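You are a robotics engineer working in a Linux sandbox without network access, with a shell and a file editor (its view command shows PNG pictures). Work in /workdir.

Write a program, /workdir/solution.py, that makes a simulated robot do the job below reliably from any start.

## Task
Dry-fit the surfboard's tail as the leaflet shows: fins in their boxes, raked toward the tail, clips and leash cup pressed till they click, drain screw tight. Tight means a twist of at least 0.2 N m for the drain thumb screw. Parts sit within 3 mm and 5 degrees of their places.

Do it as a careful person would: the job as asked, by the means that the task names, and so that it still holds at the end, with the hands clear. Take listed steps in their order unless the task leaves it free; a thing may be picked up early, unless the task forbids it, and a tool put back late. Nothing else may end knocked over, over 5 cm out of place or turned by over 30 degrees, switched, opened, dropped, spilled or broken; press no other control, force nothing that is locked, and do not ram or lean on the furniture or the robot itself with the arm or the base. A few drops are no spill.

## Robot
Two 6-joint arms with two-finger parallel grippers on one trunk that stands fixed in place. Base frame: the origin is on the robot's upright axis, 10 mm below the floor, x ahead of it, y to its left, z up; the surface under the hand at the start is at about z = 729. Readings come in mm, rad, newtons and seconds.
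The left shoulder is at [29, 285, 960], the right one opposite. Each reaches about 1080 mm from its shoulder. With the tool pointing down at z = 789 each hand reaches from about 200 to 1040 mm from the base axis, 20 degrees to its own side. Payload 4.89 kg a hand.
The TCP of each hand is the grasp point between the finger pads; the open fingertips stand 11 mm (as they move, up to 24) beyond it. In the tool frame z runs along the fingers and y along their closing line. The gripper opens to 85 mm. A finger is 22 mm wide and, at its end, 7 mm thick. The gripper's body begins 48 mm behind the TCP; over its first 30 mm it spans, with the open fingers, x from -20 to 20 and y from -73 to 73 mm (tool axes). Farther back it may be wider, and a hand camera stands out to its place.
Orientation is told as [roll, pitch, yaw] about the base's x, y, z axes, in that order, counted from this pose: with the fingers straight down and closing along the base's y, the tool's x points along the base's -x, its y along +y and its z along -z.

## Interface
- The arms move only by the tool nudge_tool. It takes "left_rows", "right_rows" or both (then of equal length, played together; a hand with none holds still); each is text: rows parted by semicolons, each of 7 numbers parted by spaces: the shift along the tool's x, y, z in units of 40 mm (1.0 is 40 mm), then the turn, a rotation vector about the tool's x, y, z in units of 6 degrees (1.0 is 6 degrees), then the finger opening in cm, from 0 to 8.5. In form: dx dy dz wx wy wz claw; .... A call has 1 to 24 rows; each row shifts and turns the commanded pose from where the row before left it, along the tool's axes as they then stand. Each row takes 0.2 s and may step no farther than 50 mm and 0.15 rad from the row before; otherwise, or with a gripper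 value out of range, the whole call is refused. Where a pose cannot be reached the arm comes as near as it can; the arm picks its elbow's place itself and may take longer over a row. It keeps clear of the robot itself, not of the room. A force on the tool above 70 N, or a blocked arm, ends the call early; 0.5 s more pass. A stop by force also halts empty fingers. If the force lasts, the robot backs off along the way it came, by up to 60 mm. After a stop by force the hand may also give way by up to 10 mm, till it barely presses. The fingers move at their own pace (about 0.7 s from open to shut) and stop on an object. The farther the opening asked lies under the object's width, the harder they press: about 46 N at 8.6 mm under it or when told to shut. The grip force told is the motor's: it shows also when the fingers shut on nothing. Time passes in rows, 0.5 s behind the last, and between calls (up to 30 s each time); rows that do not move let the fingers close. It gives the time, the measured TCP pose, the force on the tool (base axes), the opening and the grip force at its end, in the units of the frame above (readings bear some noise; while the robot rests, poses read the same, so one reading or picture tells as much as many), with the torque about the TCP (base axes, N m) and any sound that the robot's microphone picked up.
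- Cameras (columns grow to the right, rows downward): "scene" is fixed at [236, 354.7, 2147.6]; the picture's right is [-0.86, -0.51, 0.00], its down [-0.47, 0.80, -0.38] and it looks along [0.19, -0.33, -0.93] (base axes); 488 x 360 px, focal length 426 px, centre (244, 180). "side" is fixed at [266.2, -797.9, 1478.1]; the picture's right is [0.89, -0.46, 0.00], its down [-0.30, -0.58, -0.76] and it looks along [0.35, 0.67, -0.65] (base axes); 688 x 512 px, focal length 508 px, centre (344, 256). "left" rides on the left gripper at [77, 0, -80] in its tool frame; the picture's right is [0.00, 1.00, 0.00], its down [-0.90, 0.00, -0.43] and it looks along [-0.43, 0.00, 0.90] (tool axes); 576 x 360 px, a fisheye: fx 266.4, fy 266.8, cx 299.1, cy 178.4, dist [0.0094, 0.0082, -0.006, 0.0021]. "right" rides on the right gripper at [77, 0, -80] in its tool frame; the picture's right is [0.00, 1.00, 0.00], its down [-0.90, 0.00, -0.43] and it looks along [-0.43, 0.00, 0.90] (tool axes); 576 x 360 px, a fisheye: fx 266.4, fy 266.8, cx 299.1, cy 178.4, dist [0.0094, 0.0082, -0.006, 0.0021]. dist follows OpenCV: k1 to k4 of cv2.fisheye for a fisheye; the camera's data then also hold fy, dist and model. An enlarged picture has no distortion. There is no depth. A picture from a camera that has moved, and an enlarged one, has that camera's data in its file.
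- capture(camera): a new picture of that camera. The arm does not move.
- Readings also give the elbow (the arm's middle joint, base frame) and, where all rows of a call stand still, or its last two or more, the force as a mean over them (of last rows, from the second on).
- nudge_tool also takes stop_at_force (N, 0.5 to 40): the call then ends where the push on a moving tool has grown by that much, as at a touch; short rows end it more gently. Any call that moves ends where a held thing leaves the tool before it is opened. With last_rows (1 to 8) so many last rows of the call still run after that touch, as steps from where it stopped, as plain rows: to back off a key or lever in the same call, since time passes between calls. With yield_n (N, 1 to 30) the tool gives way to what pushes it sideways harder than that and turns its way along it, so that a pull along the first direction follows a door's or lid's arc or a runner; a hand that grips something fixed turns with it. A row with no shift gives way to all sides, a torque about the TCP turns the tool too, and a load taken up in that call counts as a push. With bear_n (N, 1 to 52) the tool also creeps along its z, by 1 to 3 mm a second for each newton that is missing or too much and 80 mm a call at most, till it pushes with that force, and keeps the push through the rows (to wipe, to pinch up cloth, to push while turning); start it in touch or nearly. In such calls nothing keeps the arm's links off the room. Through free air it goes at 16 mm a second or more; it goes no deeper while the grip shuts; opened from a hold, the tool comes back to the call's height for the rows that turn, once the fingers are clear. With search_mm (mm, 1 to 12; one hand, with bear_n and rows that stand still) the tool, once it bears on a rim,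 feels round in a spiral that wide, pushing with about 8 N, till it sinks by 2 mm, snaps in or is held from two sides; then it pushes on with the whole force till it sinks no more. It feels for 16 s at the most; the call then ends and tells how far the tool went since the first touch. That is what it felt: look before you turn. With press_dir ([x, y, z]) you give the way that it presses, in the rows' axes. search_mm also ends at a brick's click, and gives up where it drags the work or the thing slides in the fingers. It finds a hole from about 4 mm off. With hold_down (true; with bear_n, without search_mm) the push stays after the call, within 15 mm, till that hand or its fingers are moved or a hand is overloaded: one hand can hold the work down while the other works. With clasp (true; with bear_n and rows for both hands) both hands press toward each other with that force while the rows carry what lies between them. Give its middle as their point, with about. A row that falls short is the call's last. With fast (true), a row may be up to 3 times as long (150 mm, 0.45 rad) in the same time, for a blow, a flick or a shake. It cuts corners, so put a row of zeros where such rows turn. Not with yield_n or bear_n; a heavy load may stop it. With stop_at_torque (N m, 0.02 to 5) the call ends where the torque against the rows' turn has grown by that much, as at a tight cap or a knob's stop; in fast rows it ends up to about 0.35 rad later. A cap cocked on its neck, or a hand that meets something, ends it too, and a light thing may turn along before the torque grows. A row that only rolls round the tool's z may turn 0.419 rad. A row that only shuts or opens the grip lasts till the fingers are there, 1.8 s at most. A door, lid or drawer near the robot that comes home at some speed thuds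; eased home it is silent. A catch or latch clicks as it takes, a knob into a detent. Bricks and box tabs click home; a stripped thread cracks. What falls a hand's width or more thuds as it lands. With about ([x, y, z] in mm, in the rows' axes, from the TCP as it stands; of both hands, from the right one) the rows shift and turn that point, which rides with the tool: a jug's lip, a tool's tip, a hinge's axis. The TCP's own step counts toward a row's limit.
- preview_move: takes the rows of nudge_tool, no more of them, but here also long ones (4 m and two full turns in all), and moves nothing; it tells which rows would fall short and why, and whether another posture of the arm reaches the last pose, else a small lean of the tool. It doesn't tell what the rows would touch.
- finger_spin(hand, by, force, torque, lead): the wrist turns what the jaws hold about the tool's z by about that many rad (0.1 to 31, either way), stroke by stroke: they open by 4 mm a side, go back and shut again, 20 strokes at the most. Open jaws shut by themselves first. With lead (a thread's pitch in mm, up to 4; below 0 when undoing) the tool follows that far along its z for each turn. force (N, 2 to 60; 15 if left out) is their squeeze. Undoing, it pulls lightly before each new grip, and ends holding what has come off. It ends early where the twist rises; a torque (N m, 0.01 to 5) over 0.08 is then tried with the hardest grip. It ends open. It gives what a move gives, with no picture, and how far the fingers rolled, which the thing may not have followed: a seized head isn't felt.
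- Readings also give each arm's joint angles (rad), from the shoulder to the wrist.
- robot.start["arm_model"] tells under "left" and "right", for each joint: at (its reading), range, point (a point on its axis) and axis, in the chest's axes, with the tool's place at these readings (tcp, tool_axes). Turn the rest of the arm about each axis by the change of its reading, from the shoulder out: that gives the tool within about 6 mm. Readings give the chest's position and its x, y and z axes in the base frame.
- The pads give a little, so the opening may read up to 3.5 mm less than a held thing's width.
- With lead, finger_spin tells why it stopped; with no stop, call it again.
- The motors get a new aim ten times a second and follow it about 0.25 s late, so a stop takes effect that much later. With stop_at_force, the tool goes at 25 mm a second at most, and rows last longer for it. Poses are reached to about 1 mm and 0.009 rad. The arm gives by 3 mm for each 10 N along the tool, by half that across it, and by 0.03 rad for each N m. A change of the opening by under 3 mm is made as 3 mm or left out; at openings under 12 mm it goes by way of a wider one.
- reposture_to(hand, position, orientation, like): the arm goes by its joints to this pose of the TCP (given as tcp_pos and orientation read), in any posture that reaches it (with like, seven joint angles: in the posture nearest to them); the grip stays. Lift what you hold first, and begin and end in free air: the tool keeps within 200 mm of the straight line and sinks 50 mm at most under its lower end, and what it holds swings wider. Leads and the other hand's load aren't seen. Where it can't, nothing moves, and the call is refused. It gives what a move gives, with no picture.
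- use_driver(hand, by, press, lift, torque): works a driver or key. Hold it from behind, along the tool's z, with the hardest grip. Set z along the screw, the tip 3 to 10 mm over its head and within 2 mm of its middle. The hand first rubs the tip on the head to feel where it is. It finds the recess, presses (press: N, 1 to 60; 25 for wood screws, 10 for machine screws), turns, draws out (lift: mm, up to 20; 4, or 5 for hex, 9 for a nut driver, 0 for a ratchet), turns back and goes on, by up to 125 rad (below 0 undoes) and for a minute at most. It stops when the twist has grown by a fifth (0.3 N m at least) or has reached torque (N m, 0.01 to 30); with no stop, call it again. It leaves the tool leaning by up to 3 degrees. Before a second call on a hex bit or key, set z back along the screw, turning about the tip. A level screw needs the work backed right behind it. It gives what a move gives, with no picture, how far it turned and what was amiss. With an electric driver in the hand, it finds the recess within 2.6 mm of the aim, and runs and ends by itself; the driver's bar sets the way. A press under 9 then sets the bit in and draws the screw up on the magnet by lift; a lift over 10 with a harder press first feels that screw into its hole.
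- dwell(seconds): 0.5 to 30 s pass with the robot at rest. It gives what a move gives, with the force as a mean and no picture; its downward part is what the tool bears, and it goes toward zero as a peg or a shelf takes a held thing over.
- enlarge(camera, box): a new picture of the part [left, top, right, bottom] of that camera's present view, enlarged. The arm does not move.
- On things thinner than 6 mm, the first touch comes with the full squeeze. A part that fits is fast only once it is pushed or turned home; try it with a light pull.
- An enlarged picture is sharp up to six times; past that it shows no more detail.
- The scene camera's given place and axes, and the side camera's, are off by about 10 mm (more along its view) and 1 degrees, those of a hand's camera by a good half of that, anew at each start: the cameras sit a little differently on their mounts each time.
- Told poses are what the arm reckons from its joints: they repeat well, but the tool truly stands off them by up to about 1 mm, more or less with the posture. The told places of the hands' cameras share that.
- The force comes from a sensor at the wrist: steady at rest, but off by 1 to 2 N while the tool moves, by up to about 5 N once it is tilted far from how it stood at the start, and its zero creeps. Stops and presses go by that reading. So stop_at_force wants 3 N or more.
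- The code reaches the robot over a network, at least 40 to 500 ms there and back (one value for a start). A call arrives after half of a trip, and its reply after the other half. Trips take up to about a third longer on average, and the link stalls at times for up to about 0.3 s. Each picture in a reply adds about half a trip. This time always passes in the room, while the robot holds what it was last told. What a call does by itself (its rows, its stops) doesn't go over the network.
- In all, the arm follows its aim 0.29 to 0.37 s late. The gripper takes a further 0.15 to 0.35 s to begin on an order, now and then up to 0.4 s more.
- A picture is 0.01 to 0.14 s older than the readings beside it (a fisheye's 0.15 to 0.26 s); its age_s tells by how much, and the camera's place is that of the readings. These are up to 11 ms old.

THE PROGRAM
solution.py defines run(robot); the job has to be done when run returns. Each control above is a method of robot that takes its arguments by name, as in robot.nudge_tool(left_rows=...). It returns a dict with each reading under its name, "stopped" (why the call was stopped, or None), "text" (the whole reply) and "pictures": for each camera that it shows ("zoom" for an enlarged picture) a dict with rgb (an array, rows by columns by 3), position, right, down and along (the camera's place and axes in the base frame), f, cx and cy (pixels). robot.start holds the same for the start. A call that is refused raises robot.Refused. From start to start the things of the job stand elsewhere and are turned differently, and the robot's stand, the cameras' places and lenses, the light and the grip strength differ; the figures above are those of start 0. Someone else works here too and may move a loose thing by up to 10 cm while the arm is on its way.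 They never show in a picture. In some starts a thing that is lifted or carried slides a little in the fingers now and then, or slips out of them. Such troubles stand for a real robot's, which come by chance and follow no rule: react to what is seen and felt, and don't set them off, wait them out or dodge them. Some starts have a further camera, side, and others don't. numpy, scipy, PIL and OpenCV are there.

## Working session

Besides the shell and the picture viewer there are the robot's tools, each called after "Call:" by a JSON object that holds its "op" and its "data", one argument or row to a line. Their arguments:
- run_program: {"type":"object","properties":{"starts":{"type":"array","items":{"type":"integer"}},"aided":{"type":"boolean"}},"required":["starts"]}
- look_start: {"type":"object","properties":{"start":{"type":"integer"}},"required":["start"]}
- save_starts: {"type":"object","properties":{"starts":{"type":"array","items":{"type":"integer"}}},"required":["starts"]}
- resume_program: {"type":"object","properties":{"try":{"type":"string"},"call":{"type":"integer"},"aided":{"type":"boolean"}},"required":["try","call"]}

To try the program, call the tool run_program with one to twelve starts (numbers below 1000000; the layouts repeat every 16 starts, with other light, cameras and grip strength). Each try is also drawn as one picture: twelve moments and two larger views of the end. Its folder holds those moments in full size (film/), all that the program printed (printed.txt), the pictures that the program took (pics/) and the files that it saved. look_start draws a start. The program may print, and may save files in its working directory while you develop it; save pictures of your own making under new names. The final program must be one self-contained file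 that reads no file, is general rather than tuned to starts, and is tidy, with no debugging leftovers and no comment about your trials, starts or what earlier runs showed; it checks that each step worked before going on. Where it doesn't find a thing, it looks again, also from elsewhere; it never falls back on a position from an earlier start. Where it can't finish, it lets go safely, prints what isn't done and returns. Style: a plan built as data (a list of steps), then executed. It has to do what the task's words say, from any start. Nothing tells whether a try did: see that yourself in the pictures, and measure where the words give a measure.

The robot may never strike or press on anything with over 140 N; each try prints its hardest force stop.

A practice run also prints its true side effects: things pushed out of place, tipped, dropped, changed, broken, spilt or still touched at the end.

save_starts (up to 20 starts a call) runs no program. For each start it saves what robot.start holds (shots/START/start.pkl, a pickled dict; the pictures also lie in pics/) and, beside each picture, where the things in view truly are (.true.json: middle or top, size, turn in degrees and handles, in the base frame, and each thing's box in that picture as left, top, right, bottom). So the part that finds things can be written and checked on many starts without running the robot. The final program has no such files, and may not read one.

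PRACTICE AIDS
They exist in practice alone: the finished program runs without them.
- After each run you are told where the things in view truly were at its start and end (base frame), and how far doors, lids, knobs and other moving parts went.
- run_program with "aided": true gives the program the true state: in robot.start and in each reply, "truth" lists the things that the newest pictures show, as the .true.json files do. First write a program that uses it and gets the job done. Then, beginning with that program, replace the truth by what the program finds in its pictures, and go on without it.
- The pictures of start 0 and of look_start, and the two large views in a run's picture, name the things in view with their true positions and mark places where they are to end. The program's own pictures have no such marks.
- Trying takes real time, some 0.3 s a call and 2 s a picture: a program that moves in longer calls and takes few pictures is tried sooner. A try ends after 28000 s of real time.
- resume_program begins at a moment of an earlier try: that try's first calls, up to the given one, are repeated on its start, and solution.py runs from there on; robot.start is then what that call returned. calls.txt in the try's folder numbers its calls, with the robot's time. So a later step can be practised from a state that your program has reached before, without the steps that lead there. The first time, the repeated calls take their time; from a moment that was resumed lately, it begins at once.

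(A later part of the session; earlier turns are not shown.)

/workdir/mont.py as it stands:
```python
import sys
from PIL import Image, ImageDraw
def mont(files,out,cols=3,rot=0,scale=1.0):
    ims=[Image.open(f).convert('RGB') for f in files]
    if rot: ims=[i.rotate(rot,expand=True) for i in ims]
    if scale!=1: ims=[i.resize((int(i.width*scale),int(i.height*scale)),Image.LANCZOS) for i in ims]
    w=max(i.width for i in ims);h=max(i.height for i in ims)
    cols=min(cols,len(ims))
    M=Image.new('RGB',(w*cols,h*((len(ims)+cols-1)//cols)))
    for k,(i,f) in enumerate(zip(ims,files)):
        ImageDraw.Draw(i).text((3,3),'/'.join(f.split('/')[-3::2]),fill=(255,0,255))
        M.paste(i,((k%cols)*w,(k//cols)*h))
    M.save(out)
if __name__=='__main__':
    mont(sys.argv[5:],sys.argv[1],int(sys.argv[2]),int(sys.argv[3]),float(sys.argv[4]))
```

View /workdir/v/a.png

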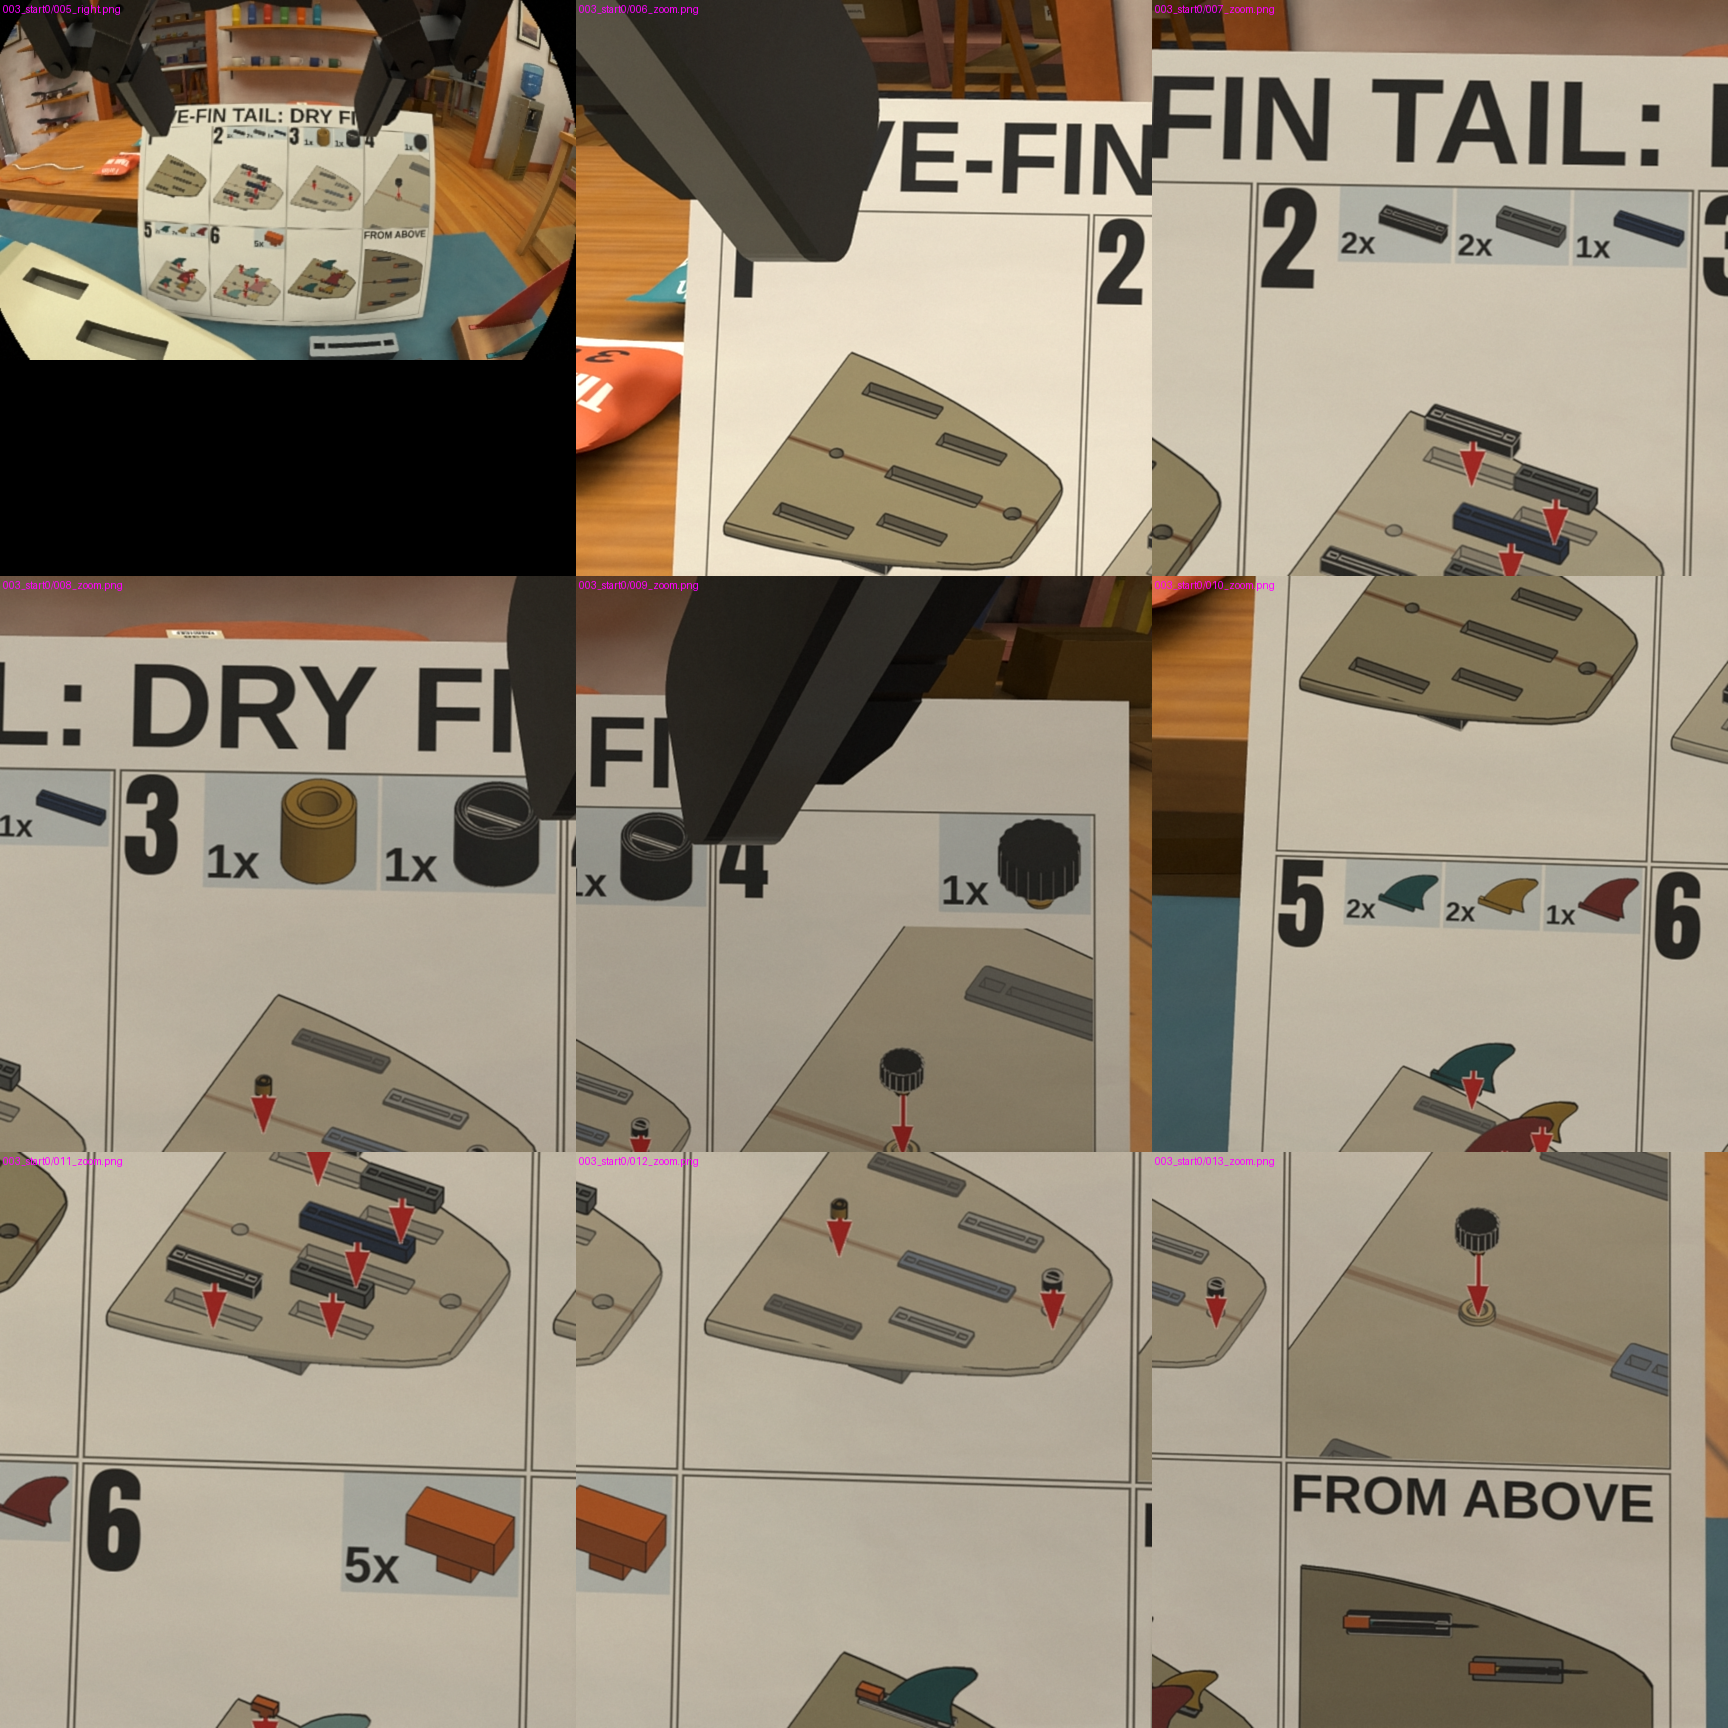

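View /workdir/v/b.png

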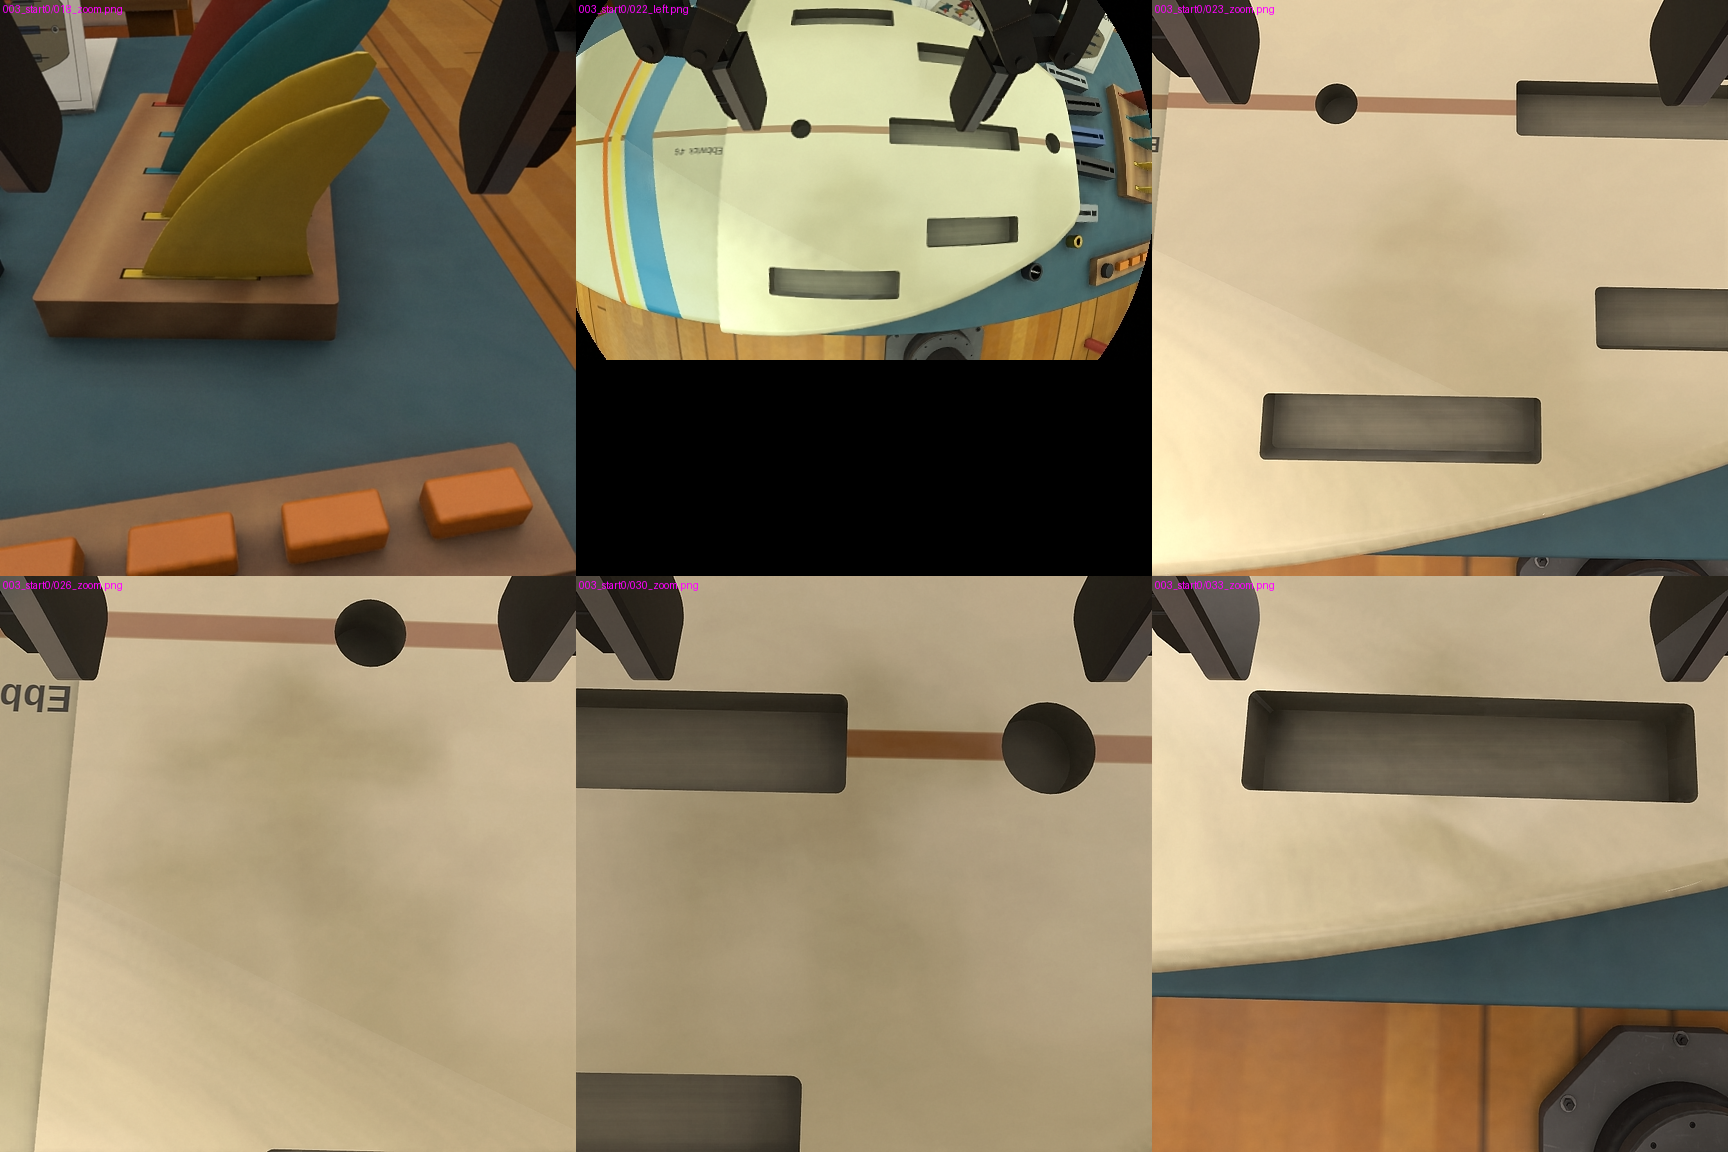

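```bash
cd /workdir; cat > common.py <<'EOF'
import json,pickle,glob,numpy as np
from PIL import Image
def truth(s):
    T={}
    for f in glob.glob(f'/workdir/shots/{s}/pics/*.true.json'):
        for t in json.load(open(f))['things']:
            T[(t['name'],tuple(t['centre']))]=t
    return [T[k] for k in sorted(T)]
def start(s): return pickle.load(open(f'/workdir/shots/{s}/start.pkl','rb'))
def loadpic(f):
    f=f.rsplit('.',1)[0]
    d=json.load(open(f+'.json'))
    for k in ('position','right','down','along','dist'):
        if k in d: d[k]=np.array(d[k])
    d['rgb']=np.array(Image.open(f+'.png').convert('RGB')); return d
EOF
python3 -c "
from common import *
for s in range(16):
    d=start(s); T=truth(s); am=d['arm_model']
    L=np.array(am['left']['point'][0]);R=np.array(am['right']['point'][0])
    print('START',s,L,R,am['left']['axis'][0],am['right']['axis'][0],len(T),'scale',[t['size'][0] for t in T if t['name']=='long fin box'],'table',min(t['foot_top_z'][0] for t in T), list(d['pictures']))
    print('    ',' | '.join('%s %d,%d y%d t%d L%d R%d'%(t['name'][:2]+t['name'][-3:],*t['centre'][:2],t['yaw'],t['tilt'],np.hypot(*(np.array(t['centre'])-L)[:2]),np.hypot(*(np.array(t['centre'])-R)[:2])) for t in T if t['name'] in ('keel fin','short fin box','drain collar')))
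"
```

```text
START 0 [ 60. 420.   0.] [  60. -420.    0.] [0.0, 0.0, -1.0] [0.0, 0.0, 1.0] 16 scale [173.0] table 729.0 ['scene', 'right', 'left', 'side']
     drlar 534,-110 y-125 t0 L711 R566 | kefin 767,-476 y71 t0 L1141 R709 | shbox 582,-120 y-104 t0 L751 R602 | shbox 836,-208 y-103 t0 L998 R804
START 1 [ 60. 420.   0.] [  60. -420.    0.] [0.0, 0.0, -1.0] [0.0, 0.0, 1.0] 16 scale [163.0] table 711.0 ['scene', 'right', 'left', 'side']
     drlar 599,6 y-61 t0 L679 R687 | kefin 871,-329 y104 t0 L1103 R816 | shbox 614,-121 y-94 t0 L774 R629 | shbox 849,-85 y-86 t0 L936 R857
START 2 [ 60. 420.   0.] [  60. -420.    0.] [0.0, 0.0, -1.0] [0.0, 0.0, 1.0] 16 scale [160.0] table 728.0 ['scene', 'right', 'left', 'side']
     drlar 592,108 y-93 t0 L616 R749 | kefin 1000,-284 y89 t0 L1174 R949 | shbox 716,65 y-99 t0 L745 R815 | shbox 980,18 y-93 t0 L1003 R1018
START 3 [ 60. 420.   0.] [  60. -420.    0.] [0.0, 0.0, -1.0] [0.0, 0.0, 1.0] 16 scale [172.0] table 712.0 ['scene', 'right', 'left', 'side']
     drlar 458,240 y-69 t0 L436 R770 | kefin 852,-210 y101 t0 L1012 R819 | shbox 563,4 y-79 t0 L652 R657 | shbox 837,15 y-81 t0 L876 R890
START 4 [ 60. 420.   0.] [  60. -420.    0.] [0.0, 0.0, -1.0] [0.0, 0.0, 1.0] 16 scale [157.0] table 720.0 ['scene', 'right', 'left', 'side']
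     drlar 491,236 y-56 t0 L468 R784 | kefin 828,-173 y110 t0 L970 R806 | shbox 584,-9 y-82 t0 L677 R665 | shbox 857,41 y-100 t0 L882 R920
START 5 [ 60. 420.   0.] [  60. -420.    0.] [0.0, 0.0, -1.0] [0.0, 0.0, 1.0] 16 scale [157.0] table 722.0 ['scene', 'right', 'left', 'side']
     drlar 445,186 y-97 t0 L450 R717 | kefin 803,-270 y97 t0 L1013 R757 | shbox 559,-26 y-103 t0 L669 R635 | shbox 844,-81 y-94 t0 L930 R854
START 6 [ 60. 420.   0.] [  60. -420.    0.] [0.0, 0.0, -1.0] [0.0, 0.0, 1.0] 16 scale [164.0] table 720.0 ['scene', 'right', 'left', 'side']
     drlar 528,0 y-101 t0 L628 R628 | kefin 778,-459 y71 t0 L1134 R719 | shbox 587,-209 y-103 t0 L820 R567 | shbox 860,-192 y-106 t0 L1007 R831
START 7 [ 60. 420.   0.] [  60. -420.    0.] [0.0, 0.0, -1.0] [0.0, 0.0, 1.0] 16 scale [177.0] table 716.0 ['scene', 'right', 'left', 'side']
     drlar 540,14 y-61 t0 L628 R647 | kefin 871,-497 y64 t0 L1224 R814 | shbox 589,-145 y-98 t0 L773 R596 | shbox 838,-230 y-99 t0 L1013 R800
START 8 [ 60. 420.   0.] [  60. -420.    0.] [0.0, 0.0, -1.0] [0.0, 0.0, 1.0] 16 scale [161.0] table 710.0 ['scene', 'right', 'left', 'side']
     drlar 446,140 y-82 t0 L476 R680 | kefin 783,-405 y66 t0 L1096 R723 | shbox 543,-22 y-98 t0 L654 R625 | shbox 857,-94 y-88 t0 L948 R861
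START 9 [ 60. 420.   0.] [  60. -420.    0.] [0.0, 0.0, -1.0] [0.0, 0.0, 1.0] 16 scale [172.0] table 712.0 ['scene', 'right', 'left', 'side']
     drlar 531,16 y-125 t0 L620 R641 | kefin 834,-376 y83 t0 L1110 R775 | shbox 600,-156 y-94 t0 L789 R601 | shbox 851,-106 y-104 t0 L949 R851
START 10 [ 60. 420.   0.] [  60. -420.    0.] [0.0, 0.0, -1.0] [0.0, 0.0, 1.0] 16 scale [173.0] table 715.0 ['scene', 'right', 'left', 'side']
     drlar 483,-5 y-93 t0 L599 R592 | kefin 756,-442 y68 t0 L1107 R696 | shbox 583,-153 y-100 t0 L775 R587 | shbox 826,-186 y-96 t0 L976 R800
START 11 [ 60. 420.   0.] [  60. -420.    0.] [0.0, 0.0, -1.0] [0.0, 0.0, 1.0] 16 scale [161.0] table 725.0 ['scene', 'right', 'left', 'side']
     drlar 560,195 y-60 t0 L548 R792 | kefin 852,-140 y103 t0 L969 R840 | shbox 590,88 y-85 t0 L625 R734 | shbox 841,86 y-76 t0 L849 R930
START 12 [ 60. 420.   0.] [  60. -420.    0.] [0.0, 0.0, -1.0] [0.0, 0.0, 1.0] 16 scale [165.0] table 710.0 ['scene', 'right', 'left', 'side']
     drlar 424,284 y-62 t0 L388 R792 | kefin 926,-148 y93 t0 L1035 R907 | shbox 594,131 y-70 t0 L607 R767 | shbox 874,117 y-78 t0 L868 R975
START 13 [ 60. 420.   0.] [  60. -420.    0.] [0.0, 0.0, -1.0] [0.0, 0.0, 1.0] 16 scale [166.0] table 729.0 ['scene', 'right', 'left', 'side']
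     drlar 553,-50 y-133 t0 L681 R616 | kefin 749,-545 y57 t0 L1185 R700 | shbox 593,-199 y-101 t0 L816 R577 | shbox 831,-274 y-101 t0 L1037 R784
START 14 [ 60. 420.   0.] [  60. -420.    0.] [0.0, 0.0, -1.0] [0.0, 0.0, 1.0] 16 scale [164.0] table 719.0 ['scene', 'right', 'left', 'side']
     drlar 462,172 y-93 t0 L472 R715 | kefin 894,-117 y95 t0 L991 R887 | shbox 596,74 y-77 t0 L637 R728 | shbox 824,124 y-81 t0 L819 R937
START 15 [ 60. 420.   0.] [  60. -420.    0.] [0.0, 0.0, -1.0] [0.0, 0.0, 1.0] 16 scale [156.0] table 725.0 ['scene', 'right', 'left', 'side']
     drlar 632,191 y-127 t0 L616 R836 | kefin 849,-339 y96 t0 L1094 R793 | shbox 657,-19 y-112 t0 L741 R719 | shbox 934,-16 y-97 t0 L976 R962
```

Call:
{"op": "save_starts", "data": {
  "starts": [16,17,18,19,20,21,22,23,24,25,26,27,28,29,30,31,34,50,47,63]
}}

```text
shots/16: start.pkl, pics/000_scene.true.json, pics/000_right.true.json, pics/000_left.true.json, pics/000_side.true.json
shots/17: start.pkl, pics/000_scene.true.json, pics/000_right.true.json, pics/000_left.true.json, pics/000_side.true.json
shots/18: start.pkl, pics/000_scene.true.json, pics/000_right.true.json, pics/000_left.true.json, pics/000_side.true.json
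shots/19: start.pkl, pics/000_scene.true.json, pics/000_right.true.json, pics/000_left.true.json, pics/000_side.true.json
shots/20: start.pkl, pics/000_scene.true.json, pics/000_right.true.json, pics/000_left.true.json, pics/000_side.true.json
shots/21: start.pkl, pics/000_scene.true.json, pics/000_right.true.json, pics/000_left.true.json, pics/000_side.true.json
shots/22: start.pkl, pics/000_scene.true.json, pics/000_right.true.json, pics/000_left.true.json, pics/000_side.true.json
shots/23: start.pkl, pics/000_scene.true.json, pics/000_right.true.json, pics/000_left.true.json, pics/000_side.true.json
shots/24: start.pkl, pics/000_scene.true.json, pics/000_right.true.json, pics/000_left.true.json, pics/000_side.true.json
shots/25: start.pkl, pics/000_scene.true.json, pics/000_right.true.json, pics/000_left.true.json, pics/000_side.true.json
shots/26: start.pkl, pics/000_scene.true.json, pics/000_right.true.json, pics/000_left.true.json, pics/000_side.true.json
shots/27: start.pkl, pics/000_scene.true.json, pics/000_right.true.json, pics/000_left.true.json, pics/000_side.true.json
shots/28: start.pkl, pics/000_scene.true.json, pics/000_right.true.json, pics/000_left.true.json, pics/000_side.true.json
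shots/29: start.pkl, pics/000_scene.true.json, pics/000_right.true.json, pics/000_left.true.json, pics/000_side.true.json
shots/30: start.pkl, pics/000_scene.true.json, pics/000_right.true.json, pics/000_left.true.json, pics/000_side.true.json
shots/31: start.pkl, pics/000_scene.true.json, pics/000_right.true.json, pics/000_left.true.json, pics/000_side.true.json
shots/34: start.pkl, pics/000_scene.true.json, pics/000_right.true.json, pics/000_left.true.json, pics/000_side.true.json
shots/50: start.pkl, pics/000_scene.true.json, pics/000_right.true.json, pics/000_left.true.json, pics/000_side.true.json
shots/47: start.pkl, pics/000_scene.true.json, pics/000_right.true.json, pics/000_left.true.json, pics/000_side.true.json
shots/63: start.pkl, pics/000_scene.true.json, pics/000_right.true.json, pics/000_left.true.json, pics/000_side.true.json
```

```bash
cd /workdir; python3 -c "
from common import *
for s in sorted(list(range(32))+[34,50,47,63],key=lambda s:(s%16,s)):
    d=start(s); T=truth(s); am=d['arm_model']
    L=np.array(am['left']['point'][0]);R=np.array(am['right']['point'][0])
    print(s,len(T),[t['size'][0] for t in T if t['name']=='long fin box'],min(t['foot_top_z'][0] for t in T), len(d['pictures']),max(t['tilt'] for t in T),' | '.join('%s %d,%d y%d'%(t['name'][:2]+t['name'][-3:],*t['centre'][:2],t['yaw']) for t in T if t['name'] in ('keel fin','short fin box','drain collar')))
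"
```

```text
0 16 [173.0] 729.0 4 0 drlar 534,-110 y-125 | kefin 767,-476 y71 | shbox 582,-120 y-104 | shbox 836,-208 y-103
16 16 [173.0] 729.0 4 0 drlar 534,-110 y-125 | kefin 767,-476 y71 | shbox 582,-120 y-104 | shbox 836,-208 y-103
1 16 [163.0] 711.0 4 0 drlar 599,6 y-61 | kefin 871,-329 y104 | shbox 614,-121 y-94 | shbox 849,-85 y-86
17 16 [163.0] 711.0 4 0 drlar 599,6 y-61 | kefin 871,-329 y104 | shbox 614,-121 y-94 | shbox 849,-84 y-86
2 16 [160.0] 728.0 4 0 drlar 592,108 y-93 | kefin 1000,-284 y89 | shbox 716,65 y-99 | shbox 980,18 y-93
18 16 [160.0] 728.0 4 0 drlar 592,107 y-93 | kefin 999,-284 y89 | shbox 716,65 y-99 | shbox 980,17 y-93
34 16 [160.0] 728.0 4 0 drlar 592,107 y-93 | kefin 999,-284 y89 | shbox 716,65 y-99 | shbox 980,17 y-93
50 16 [160.0] 728.0 4 0 drlar 592,108 y-93 | kefin 1000,-284 y89 | shbox 716,65 y-99 | shbox 980,18 y-93
3 16 [172.0] 712.0 4 0 drlar 458,240 y-69 | kefin 852,-210 y101 | shbox 563,4 y-79 | shbox 837,15 y-81
19 16 [172.0] 712.0 4 0 drlar 458,240 y-69 | kefin 852,-210 y101 | shbox 563,4 y-79 | shbox 837,15 y-81
4 16 [157.0] 720.0 4 0 drlar 491,236 y-56 | kefin 828,-173 y110 | shbox 584,-9 y-82 | shbox 857,41 y-100
20 16 [157.0] 720.0 4 0 drlar 491,236 y-56 | kefin 828,-173 y110 | shbox 584,-9 y-82 | shbox 857,41 y-100
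5 16 [157.0] 722.0 4 0 drlar 445,186 y-97 | kefin 803,-270 y97 | shbox 559,-26 y-103 | shbox 844,-81 y-94
21 16 [157.0] 722.0 4 0 drlar 445,186 y-97 | kefin 804,-270 y97 | shbox 559,-26 y-103 | shbox 844,-80 y-94
6 16 [164.0] 720.0 4 0 drlar 528,0 y-101 | kefin 778,-459 y71 | shbox 587,-209 y-103 | shbox 860,-192 y-106
22 16 [164.0] 720.0 4 0 drlar 528,0 y-101 | kefin 778,-459 y71 | shbox 587,-209 y-103 | shbox 860,-191 y-106
7 16 [177.0] 716.0 4 0 drlar 540,14 y-61 | kefin 871,-497 y64 | shbox 589,-145 y-98 | shbox 838,-230 y-99
23 16 [177.0] 716.0 4 0 drlar 540,14 y-61 | kefin 871,-497 y64 | shbox 589,-145 y-98 | shbox 838,-230 y-99
8 16 [161.0] 710.0 4 0 drlar 446,140 y-82 | kefin 783,-405 y66 | shbox 543,-22 y-98 | shbox 857,-94 y-88
24 16 [161.0] 710.0 4 0 drlar 446,141 y-82 | kefin 783,-405 y66 | shbox 543,-21 y-98 | shbox 857,-93 y-88
9 16 [172.0] 712.0 4 0 drlar 531,16 y-125 | kefin 834,-376 y83 | shbox 600,-156 y-94 | shbox 851,-106 y-104
25 16 [172.0] 712.0 4 0 drlar 531,16 y-125 | kefin 834,-375 y83 | shbox 600,-156 y-94 | shbox 851,-106 y-104
10 16 [173.0] 715.0 4 0 drlar 483,-5 y-93 | kefin 756,-442 y68 | shbox 583,-153 y-100 | shbox 826,-186 y-96
26 16 [173.0] 715.0 4 0 drlar 483,-5 y-93 | kefin 756,-442 y68 | shbox 583,-153 y-100 | shbox 826,-186 y-96
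11 16 [161.0] 725.0 4 0 drlar 560,195 y-60 | kefin 852,-140 y103 | shbox 590,88 y-85 | shbox 841,86 y-76
27 16 [161.0] 725.0 4 0 drlar 559,195 y-60 | kefin 852,-140 y103 | shbox 590,88 y-85 | shbox 841,86 y-76
12 16 [165.0] 710.0 4 0 drlar 424,284 y-62 | kefin 926,-148 y93 | shbox 594,131 y-70 | shbox 874,117 y-78
28 16 [165.0] 710.0 4 0 drlar 424,284 y-62 | kefin 926,-148 y93 | shbox 594,131 y-70 | shbox 874,117 y-78
13 16 [166.0] 729.0 4 0 drlar 553,-50 y-133 | kefin 749,-545 y57 | shbox 593,-199 y-101 | shbox 831,-274 y-101
29 16 [166.0] 729.0 4 0 drlar 553,-50 y-133 | kefin 749,-545 y56 | shbox 593,-199 y-101 | shbox 831,-275 y-101
14 16 [164.0] 719.0 4 0 drlar 462,172 y-93 | kefin 894,-117 y95 | shbox 596,74 y-77 | shbox 824,124 y-81
30 16 [164.0] 719.0 4 0 drlar 462,172 y-93 | kefin 894,-117 y95 | shbox 596,74 y-77 | shbox 824,124 y-81
15 16 [156.0] 725.0 4 0 drlar 632,191 y-127 | kefin 849,-339 y96 | shbox 657,-19 y-112 | shbox 934,-16 y-97
31 16 [156.0] 725.0 4 0 drlar 632,191 y-127 | kefin 849,-339 y96 | shbox 657,-19 y-112 | shbox 934,-16 y-97
47 16 [156.0] 725.0 4 0 drlar 632,191 y-127 | kefin 849,-339 y96 | shbox 657,-19 y-112 | shbox 934,-16 y-97
63 16 [156.0] 725.0 4 0 drlar 632,191 y-127 | kefin 849,-339 y96 | shbox 657,-19 y-112 | shbox 934,-16 y-97
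```

```bash
cd /workdir; cat runs/003_start0/pics/023_zoom.json; echo; cat runs/003_start0/pics/006_zoom.json; cat > base1.py <<'EOF'
import numpy as np, pickle
from scipy.spatial.transform import Rotation as Rot
np.set_printoptions(precision=2,suppress=True,linewidth=160)
R0=np.diag([-1.,1,-1])
def ori(rpy): return Rot.from_euler('xyz',rpy).as_matrix()@R0
def proj(pic,P):
    d=np.array(P)-pic['position']; x,y,z=d@pic['right'],d@pic['down'],d@pic['along']
    if pic.get('model')!='fisheye': return pic['cx']+pic['f']*x/z,pic['cy']+pic['f']*y/z
    r=np.hypot(x,y); t=np.arctan2(r,z); k=pic['dist']; td=t*(1+k[0]*t**2+k[1]*t**4+k[2]*t**6+k[3]*t**8)
    return pic['cx']+pic['f']*td*x/r,pic['cy']+pic['fy']*td*y/r
class B:
    def __init__(s,robot):
        s.r=robot; s.last=robot.start; s.cmd={h:s.pose(h) for h in ('left','right')}; s.log=[]; s.w={'left':8.5,'right':8.5}
    def pose(s,h): return np.array(s.last[h+'_tcp_pos']), ori(s.last[h+'_orientation'])
    def move(s,h,p,R=None,w=None,still=0,step=45,quiet=False,**kw):
        p0,Ra=s.cmd[h]; p=np.array(p,float)
        if R is None: R=Ra
        if w is not None: s.w[h]=w
        w=s.w[h]
        rv=Rot.from_matrix(Ra.T@R).as_rotvec()
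        n=int(max(1,np.ceil(np.linalg.norm(p-p0)/step),np.ceil(np.linalg.norm(rv)/0.14)))
        rows=[];Rc=Ra
        for i in range(n):
            d=Rc.T@(p-p0)/n/40; w_=np.degrees(rv/n)/6
            rows.append(' '.join('%.6f'%v for v in [*d,*w_,w])); Rc=Rc@Rot.from_rotvec(rv/n).as_matrix()
        rows+=['0 0 0 0 0 0 %.2f'%w]*still
        for i in range(0,len(rows),24):
            s.last=s.r.nudge_tool(**{h+'_rows':'; '.join(rows[i:i+24])},**kw)
        s.cmd[h]=(p,R)
        q,Q=s.pose(h)
        if not quiet: print(s.last['t'],h,p,'err',q-p,Rot.from_matrix(Q@R.T).as_rotvec()*1000,s.last['stopped'],s.last[h+'_contact_force'],s.last[h+'_width'])
    def zoom(s,h,box,tag=''):
        r=s.r.enlarge(camera=h,box=[int(v) for v in box]); p=r['pictures']['zoom']
        s.log.append((h,tag,p,{k:v for k,v in s.last.items() if k!='pictures'})); return p
    def cap(s,h,tag=''):
        r=s.r.capture(camera=h); p=r['pictures'][h]
        s.log.append((h,tag,p,{k:v for k,v in s.last.items() if k!='pictures'})); return p
    def save(s): pickle.dump(s.log,open('log.pkl','wb'))
EOF
cat base1.py > solution.py; cat >> solution.py <<'EOF'
def run(robot):
    b=B(robot)
    def view(h,T,yaw,tilt,roll,dist):
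        R=ori([roll,tilt,yaw])
        ray=R@np.array([-0.3,0,0.954])
        cam=np.array(T)-ray*dist
        b.move(h,cam-R@np.array([77,0,-80]),R,still=2)
        b.cap(h); b.zoom(h,[170,10,430,270])
    T=[680,130,780]
    for a in [(0,0.3,0,400),(0.8,0.3,0,300),(1.57,0,0,300),(1.57,0.7,0,300),(0,-0.3,0,330),(0,0.7,0,300),(-1.57,0.7,0,300),(-1.57,0,0,300),(-1.57,0,0,220)]:
        view('left',T,*a)
    for T2 in ([580,290,780],[750,300,780],[880,240,780],[810,80,780],[700,-20,780]):
        view('left',T2,-1.74,0,0,260)
    b.move('left',[560,420,1100],ori([0,0,0]))
    T=[650,60,780]
    for a in [(0,0.3,0,400),(1.57,0,0,300),(1.57,0.6,0,300),(0,-0.3,0,330),(0,0.6,0,300),(-1.57,0.6,0,300),(-1.57,0,0,300),(-1.57,0,0,220)]:
        view('right',T,*a)
    b.save()
    print('small steps')
    p=b.cmd['right'][0].copy()
    for d in ([0,0,0],[0,0,0],[.3,0,0],[.3,0,0],[.3,0,0],[.3,0,0],[-.3,0,0],[-.3,0,0],[-.3,0,0],[0,.5,0],[0,.5,0],[0,-.5,0],[0,-.5,0],[0,0,-5],[0,0,-5],[0,0,-5],[0,0,5],[0,0,5]):
        p+=d; b.move('right',p)
    b.last=robot.dwell(seconds=3); print(b.pose('right')[0]-p)
    r=robot.preview_move(right_rows='10 0 0 0 0 0 8.5'); print(r)
EOF
```

```text
{"position": [651.0, 259.7, 1098.0], "right": [0.1747, 0.9846, 0.0025], "down": [0.9744, -0.1733, 0.1432], "along": [0.1414, -0.0227, -0.9897], "f": 531.0, "cx": 285.2, "cy": 363.9, "age_s": 0.241}
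{"position": [692.6, -72.8, 1078.7], "right": [0.1609, 0.9869, -0.0006], "down": [0.4502, -0.0728, 0.8899], "along": [0.8783, -0.1435, -0.456], "f": 1292.5, "cx": -260.0, "cy": 81.5, "age_s": 0.211}
```

Call:
{"op": "run_program", "data": {
  "starts": [0]
}}

```text
start 0: the program ran to its end; ended at 92 s after 87 calls; force stops 0; side effects: none; picture: runs/005_start0/film.png
truly, at the start (base frame, mm): long fin box middle [717.0, -176.0, 742.0], turned -99.0 degrees; keel fin middle [767.0, -476.0, 829.0], turned 71.0 degrees; short fin box middle [582.0, -120.0, 742.0], turned -104.0 degrees; small side fin middle [563.0, -405.0, 799.0], turned 71.0 degrees; short fin box middle [836.0, -208.0, 742.0], turned -103.0 degrees; small side fin middle [614.0, -423.0, 799.0], turned 71.0 degrees; medium fin box middle [777.0, -218.0, 742.0], turned -95.0 degrees; large side fin middle [665.0, -442.0, 809.0], turned 71.0 degrees; medium fin box middle [652.0, -201.0, 742.0], turned -106.0 degrees; large side fin middle [716.0, -460.0, 809.0], turned 71.0 degrees; drain collar middle [534.0, -110.0, 742.0], turned -125.0 degrees; lock clip middle [412.0, -450.0, 752.0], turned -99.0 degrees; lock clip middle [421.0, -399.0, 752.0], turned -99.0 degrees; lock clip middle [429.0, -347.0, 752.0], turned -99.0 degrees; lock clip middle [437.0, -296.0, 752.0], turned -99.0 degrees; lock clip middle [445.0, -244.0, 752.0], turned -99.0 degrees
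truly, at the end (base frame, mm): long fin box middle [717.0, -176.0, 742.0], turned -99.0 degrees; keel fin middle [767.0, -476.0, 829.0], turned 71.0 degrees; short fin box middle [582.0, -120.0, 742.0], turned -104.0 degrees; small side fin middle [563.0, -405.0, 799.0], turned 71.0 degrees; short fin box middle [836.0, -208.0, 742.0], turned -103.0 degrees; small side fin middle [614.0, -423.0, 799.0], turned 71.0 degrees; medium fin box middle [777.0, -218.0, 742.0], turned -95.0 degrees; large side fin middle [665.0, -442.0, 809.0], turned 71.0 degrees; medium fin box middle [652.0, -201.0, 742.0], turned -106.0 degrees; large side fin middle [716.0, -460.0, 809.0], turned 71.0 degrees; drain collar middle [534.0, -110.0, 742.0], turned -125.0 degrees; lock clip middle [412.0, -450.0, 752.0], turned -99.0 degrees; lock clip middle [421.0, -399.0, 752.0], turned -99.0 degrees; lock clip middle [429.0, -347.0, 752.0], turned -99.0 degrees; lock clip middle [437.0, -296.0, 752.0], turned -99.0 degrees; lock clip middle [445.0, -244.0, 752.0], turned -99.0 degrees
1 -135.89   -6.85] None [0.4, 0.1, 0.6] 85.1
small steps
69.7 right [650.01  49.   909.88] err [-24.81 -32.8  -18.28] [  85.91 -135.89   -6.85] None [0.2, 0.2, 0.6] 85.1
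70.7 right [650.01  49.   909.88] err [-24.91 -32.8  -18.28] [  85.91 -135.89   -6.85] None [0.3, 0.2, 0.7] 85.1
71.7 right [650.31  49.   909.88] err [-25.11 -32.8  -18.28] [  85.91 -135.89   -6.85] None [0.1, 0.0, 0.8] 85.1
72.8 right [650.61  49.   909.88] err [-25.41 -32.8  -18.28] [  85.91 -135.89   -6.85] None [0.3, 0.1, 0.8] 85.1
73.8 right [650.91  49.   909.88] err [-24.71 -33.   -18.18] [  85.91 -135.89   -6.85] None [0.3, 0.2, 0.8] 85.1
74.9 right [651.21  49.   909.88] err [-25.11 -32.9  -18.08] [  85.91 -135.89   -6.85] None [0.3, 0.1, 0.7] 85.1
76.2 right [650.91  49.   909.88] err [-24.81 -32.9  -18.08] [  85.91 -135.89   -6.85] None [0.3, 0.2, 0.6] 85.1
77.2 right [650.61  49.   909.88] err [-24.51 -32.9  -18.08] [  85.91 -135.89   -6.85] None [0.1, 0.0, 0.6] 85.1
78.3 right [650.31  49.   909.88] err [-24.21 -32.9  -18.08] [  85.91 -135.89   -6.85] None [0.4, 0.1, 0.8] 85.1
79.3 right [650.31  49.5  909.88] err [-24.71 -32.7  -18.18] [  85.91 -135.89   -6.85] None [0.1, 0.0, 0.5] 85.1
80.3 right [650.31  50.   909.88] err [-24.71 -33.2  -18.18] [  85.91 -135.89   -6.85] None [0.0, -0.1, 0.4] 85.1
81.4 right [650.31  49.5  909.88] err [-24.71 -32.7  -18.18] [  85.91 -135.89   -6.85] None [0.0, -0.2, 0.5] 85.1
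82.4 right [650.31  49.   909.88] err [-24.71 -33.3  -18.18] [  85.91 -135.89   -6.85] None [0.5, 0.3, 0.6] 85.1
83.5 right [650.31  49.   904.88] err [-24.11 -32.6  -18.18] [  85.91 -135.89   -6.85] None [0.0, 0.2, 0.9] 85.1
84.5 right [650.31  49.   899.88] err [-23.81 -32.4  -18.18] [  83.91 -135.9    -6.71] None [0.4, 0.4, 0.2] 85.1
85.6 right [650.31  49.   894.88] err [-22.71 -31.9  -18.28] [  85.91 -135.89   -6.85] None [-0.1, 0.1, 0.8] 85.1
86.6 right [650.31  49.   899.88] err [-23.71 -32.5  -18.18] [  85.91 -135.89   -6.85] None [1.1, -0.1, 0.6] 85.1
87.7 right [650.31  49.   904.88] err [-24.51 -32.8  -18.08] [  85.91 -135.89   -6.85] None [0.0, 0.3, 0.4] 85.1
[-24.51 -32.8  -17.98]
{'stopped': None, 'text': 'right hand would fall short: row 1 (row 1: joint 3 at its end (1 is at the shoulder); short by 81.0 mm and 0.0 rad; no clear posture reaches the last pose from here)', 'right hand would fall short': 'row 1 (row 1: joint 3 at its end (1 is at the shoulder); short by 81.0 mm and 0.0 rad; no clear posture reaches the last pose from here)', 'pictures': {}}
```

```bash
cd /workdir; head -26 runs/005_start0/printed.txt; ls runs/005_start0; P=runs/005_start0/pics; python3 mont.py v/a.png 6 180 0.5 $P/*zoom.png
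```

```text
1.8 left [ 728.05  130.   1080.84] err [ 0.15 -0.6  -0.24] [ 1.91 -0.   -0.59] None [0.6, -0.8, -0.7] 85.1
4.7 left [713.8  164.8  980.83] err [-0.4   0.2  -0.13] [-2.77  0.03 -3.41] None [0.6, -1.4, 0.2] 85.1
7.5 left [679.99 117.   986.2 ] err [ 0.01 -1.    0.3 ] [ 3. -2.  1.] None [0.4, 0.0, 0.5] 85.1
10.2 left [680.1  252.89 946.09] err [ 0.7  -0.09  0.01] [-0.   -1.53 -2.71] None [0.8, -1.2, 0.8] 85.1
14.5 left [589.59 130.   997.83] err [ 0.11 -0.3   0.47] [ 1.9  -4.01 -5.41] None [0.3, 0.2, 0.8] 85.1
17.3 left [802.89 130.   946.09] err [-37.99   0.3    8.61] [  -5.38 -181.99   -1.55] None [0.5, -0.8, -0.2] 85.1
21.4 left [680.1    7.11 946.09] err [-37.     0.19 -13.59] [  -1.27 -186.06    1.77] None [0.0, 0.6, -0.7] 85.1
24.0 left [679.99 143.   986.2 ] err [-43.89  -0.7  -13.5 ] [   3.41 -180.99    2.72] None [0.1, -0.2, 0.4] 85.1
26.1 left [680.01 119.   909.88] err [-30.21  -0.2  -12.58] [   3.41 -180.99    2.72] None [0.4, 0.2, 0.8] 85.1
28.8 left [580.17 290.99 948.04] err [-35.57  -0.59 -31.24] [  -0.73 -182.45   -1.7 ] None [0.7, 0.5, 0.5] 85.1
31.2 left [750.17 300.99 948.04] err [-37.87   0.11  -0.34] [  -0.73 -182.45   -1.7 ] None [0.0, 0.1, 0.6] 85.1
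33.7 left [880.17 240.99 948.04] err [-40.07   0.31  22.46] [  -0.3  -180.48   -0.68] None [0.2, 0.9, 0.4] 85.1
36.2 left [810.17  80.99 948.04] err [-38.87  -0.39   9.96] [   0.35 -182.62   -0.8 ] None [0.6, 0.9, 0.6] 85.1
38.6 left [700.17 -19.01 948.04] err [-36.97  -0.59 -10.14] [   0.35 -182.62   -0.8 ] None [0.3, 0.7, 0.6] 85.1
42.5 left [ 560.  420. 1100.] err [-63.1  -0.6 -37.9] [  -4.99 -185.     -0.46] None [0.1, -0.1, 0.5] 85.1
45.5 right [ 698.05   60.   1080.84] err [ -8.15 -21.6   -4.04] [  2.87 -19.    -0.86] None [0.1, -0.3, -0.2] 85.1
49.5 right [649.99  47.   986.2 ] err [ -6.89 -21.9   -4.6 ] [ -0.03 -21.    -1.  ] None [0.4, -0.2, 0.6] 85.1
51.8 right [650.08 165.7  957.52] err [ -6.28 -37.6   -0.72] [ 86.85 -20.17  -0.84] None [-0.1, 0.9, 0.4] 85.1
56.1 right [559.59  60.   997.83] err [ -6.79 -40.9  -11.23] [ 82.66 -17.23  -3.61] None [0.0, 0.8, 1.0] 85.1
59.3 right [755.7   60.   957.52] err [-32.3  -38.1   -2.12] [  85.81 -141.19   -8.54] None [-0.2, -0.4, -0.1] 85.1
63.4 right [650.08 -45.7  957.52] err [-32.08 -37.2  -26.22] [  83.5  -137.43  -10.13] None [1.2, -0.8, 1.0] 85.1
66.1 right [649.99  73.   986.2 ] err [-35.19 -39.1  -17.2 ] [  83.91 -135.9    -6.71] None [0.1, -0.4, 0.4] 85.1
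68.1 right [650.01  49.   909.88] err [-24.81 -32.9  -18.48] [  85.91 -135.89   -6.85] None [0.4, 0.1, 0.6] 85.1
small steps
69.7 right [650.01  49.   909.88] err [-24.81 -32.8  -18.28] [  85.91 -135.89   -6.85] None [0.2, 0.2, 0.6] 85.1
70.7 right [650.01  49.   909.88] err [-24.91 -32.8  -18.28] [  85.91 -135.89   -6.85] None [0.3, 0.2, 0.7] 85.1
calls.txt
film
film.png
log.pkl
pics
printed.txt
solution.py
```

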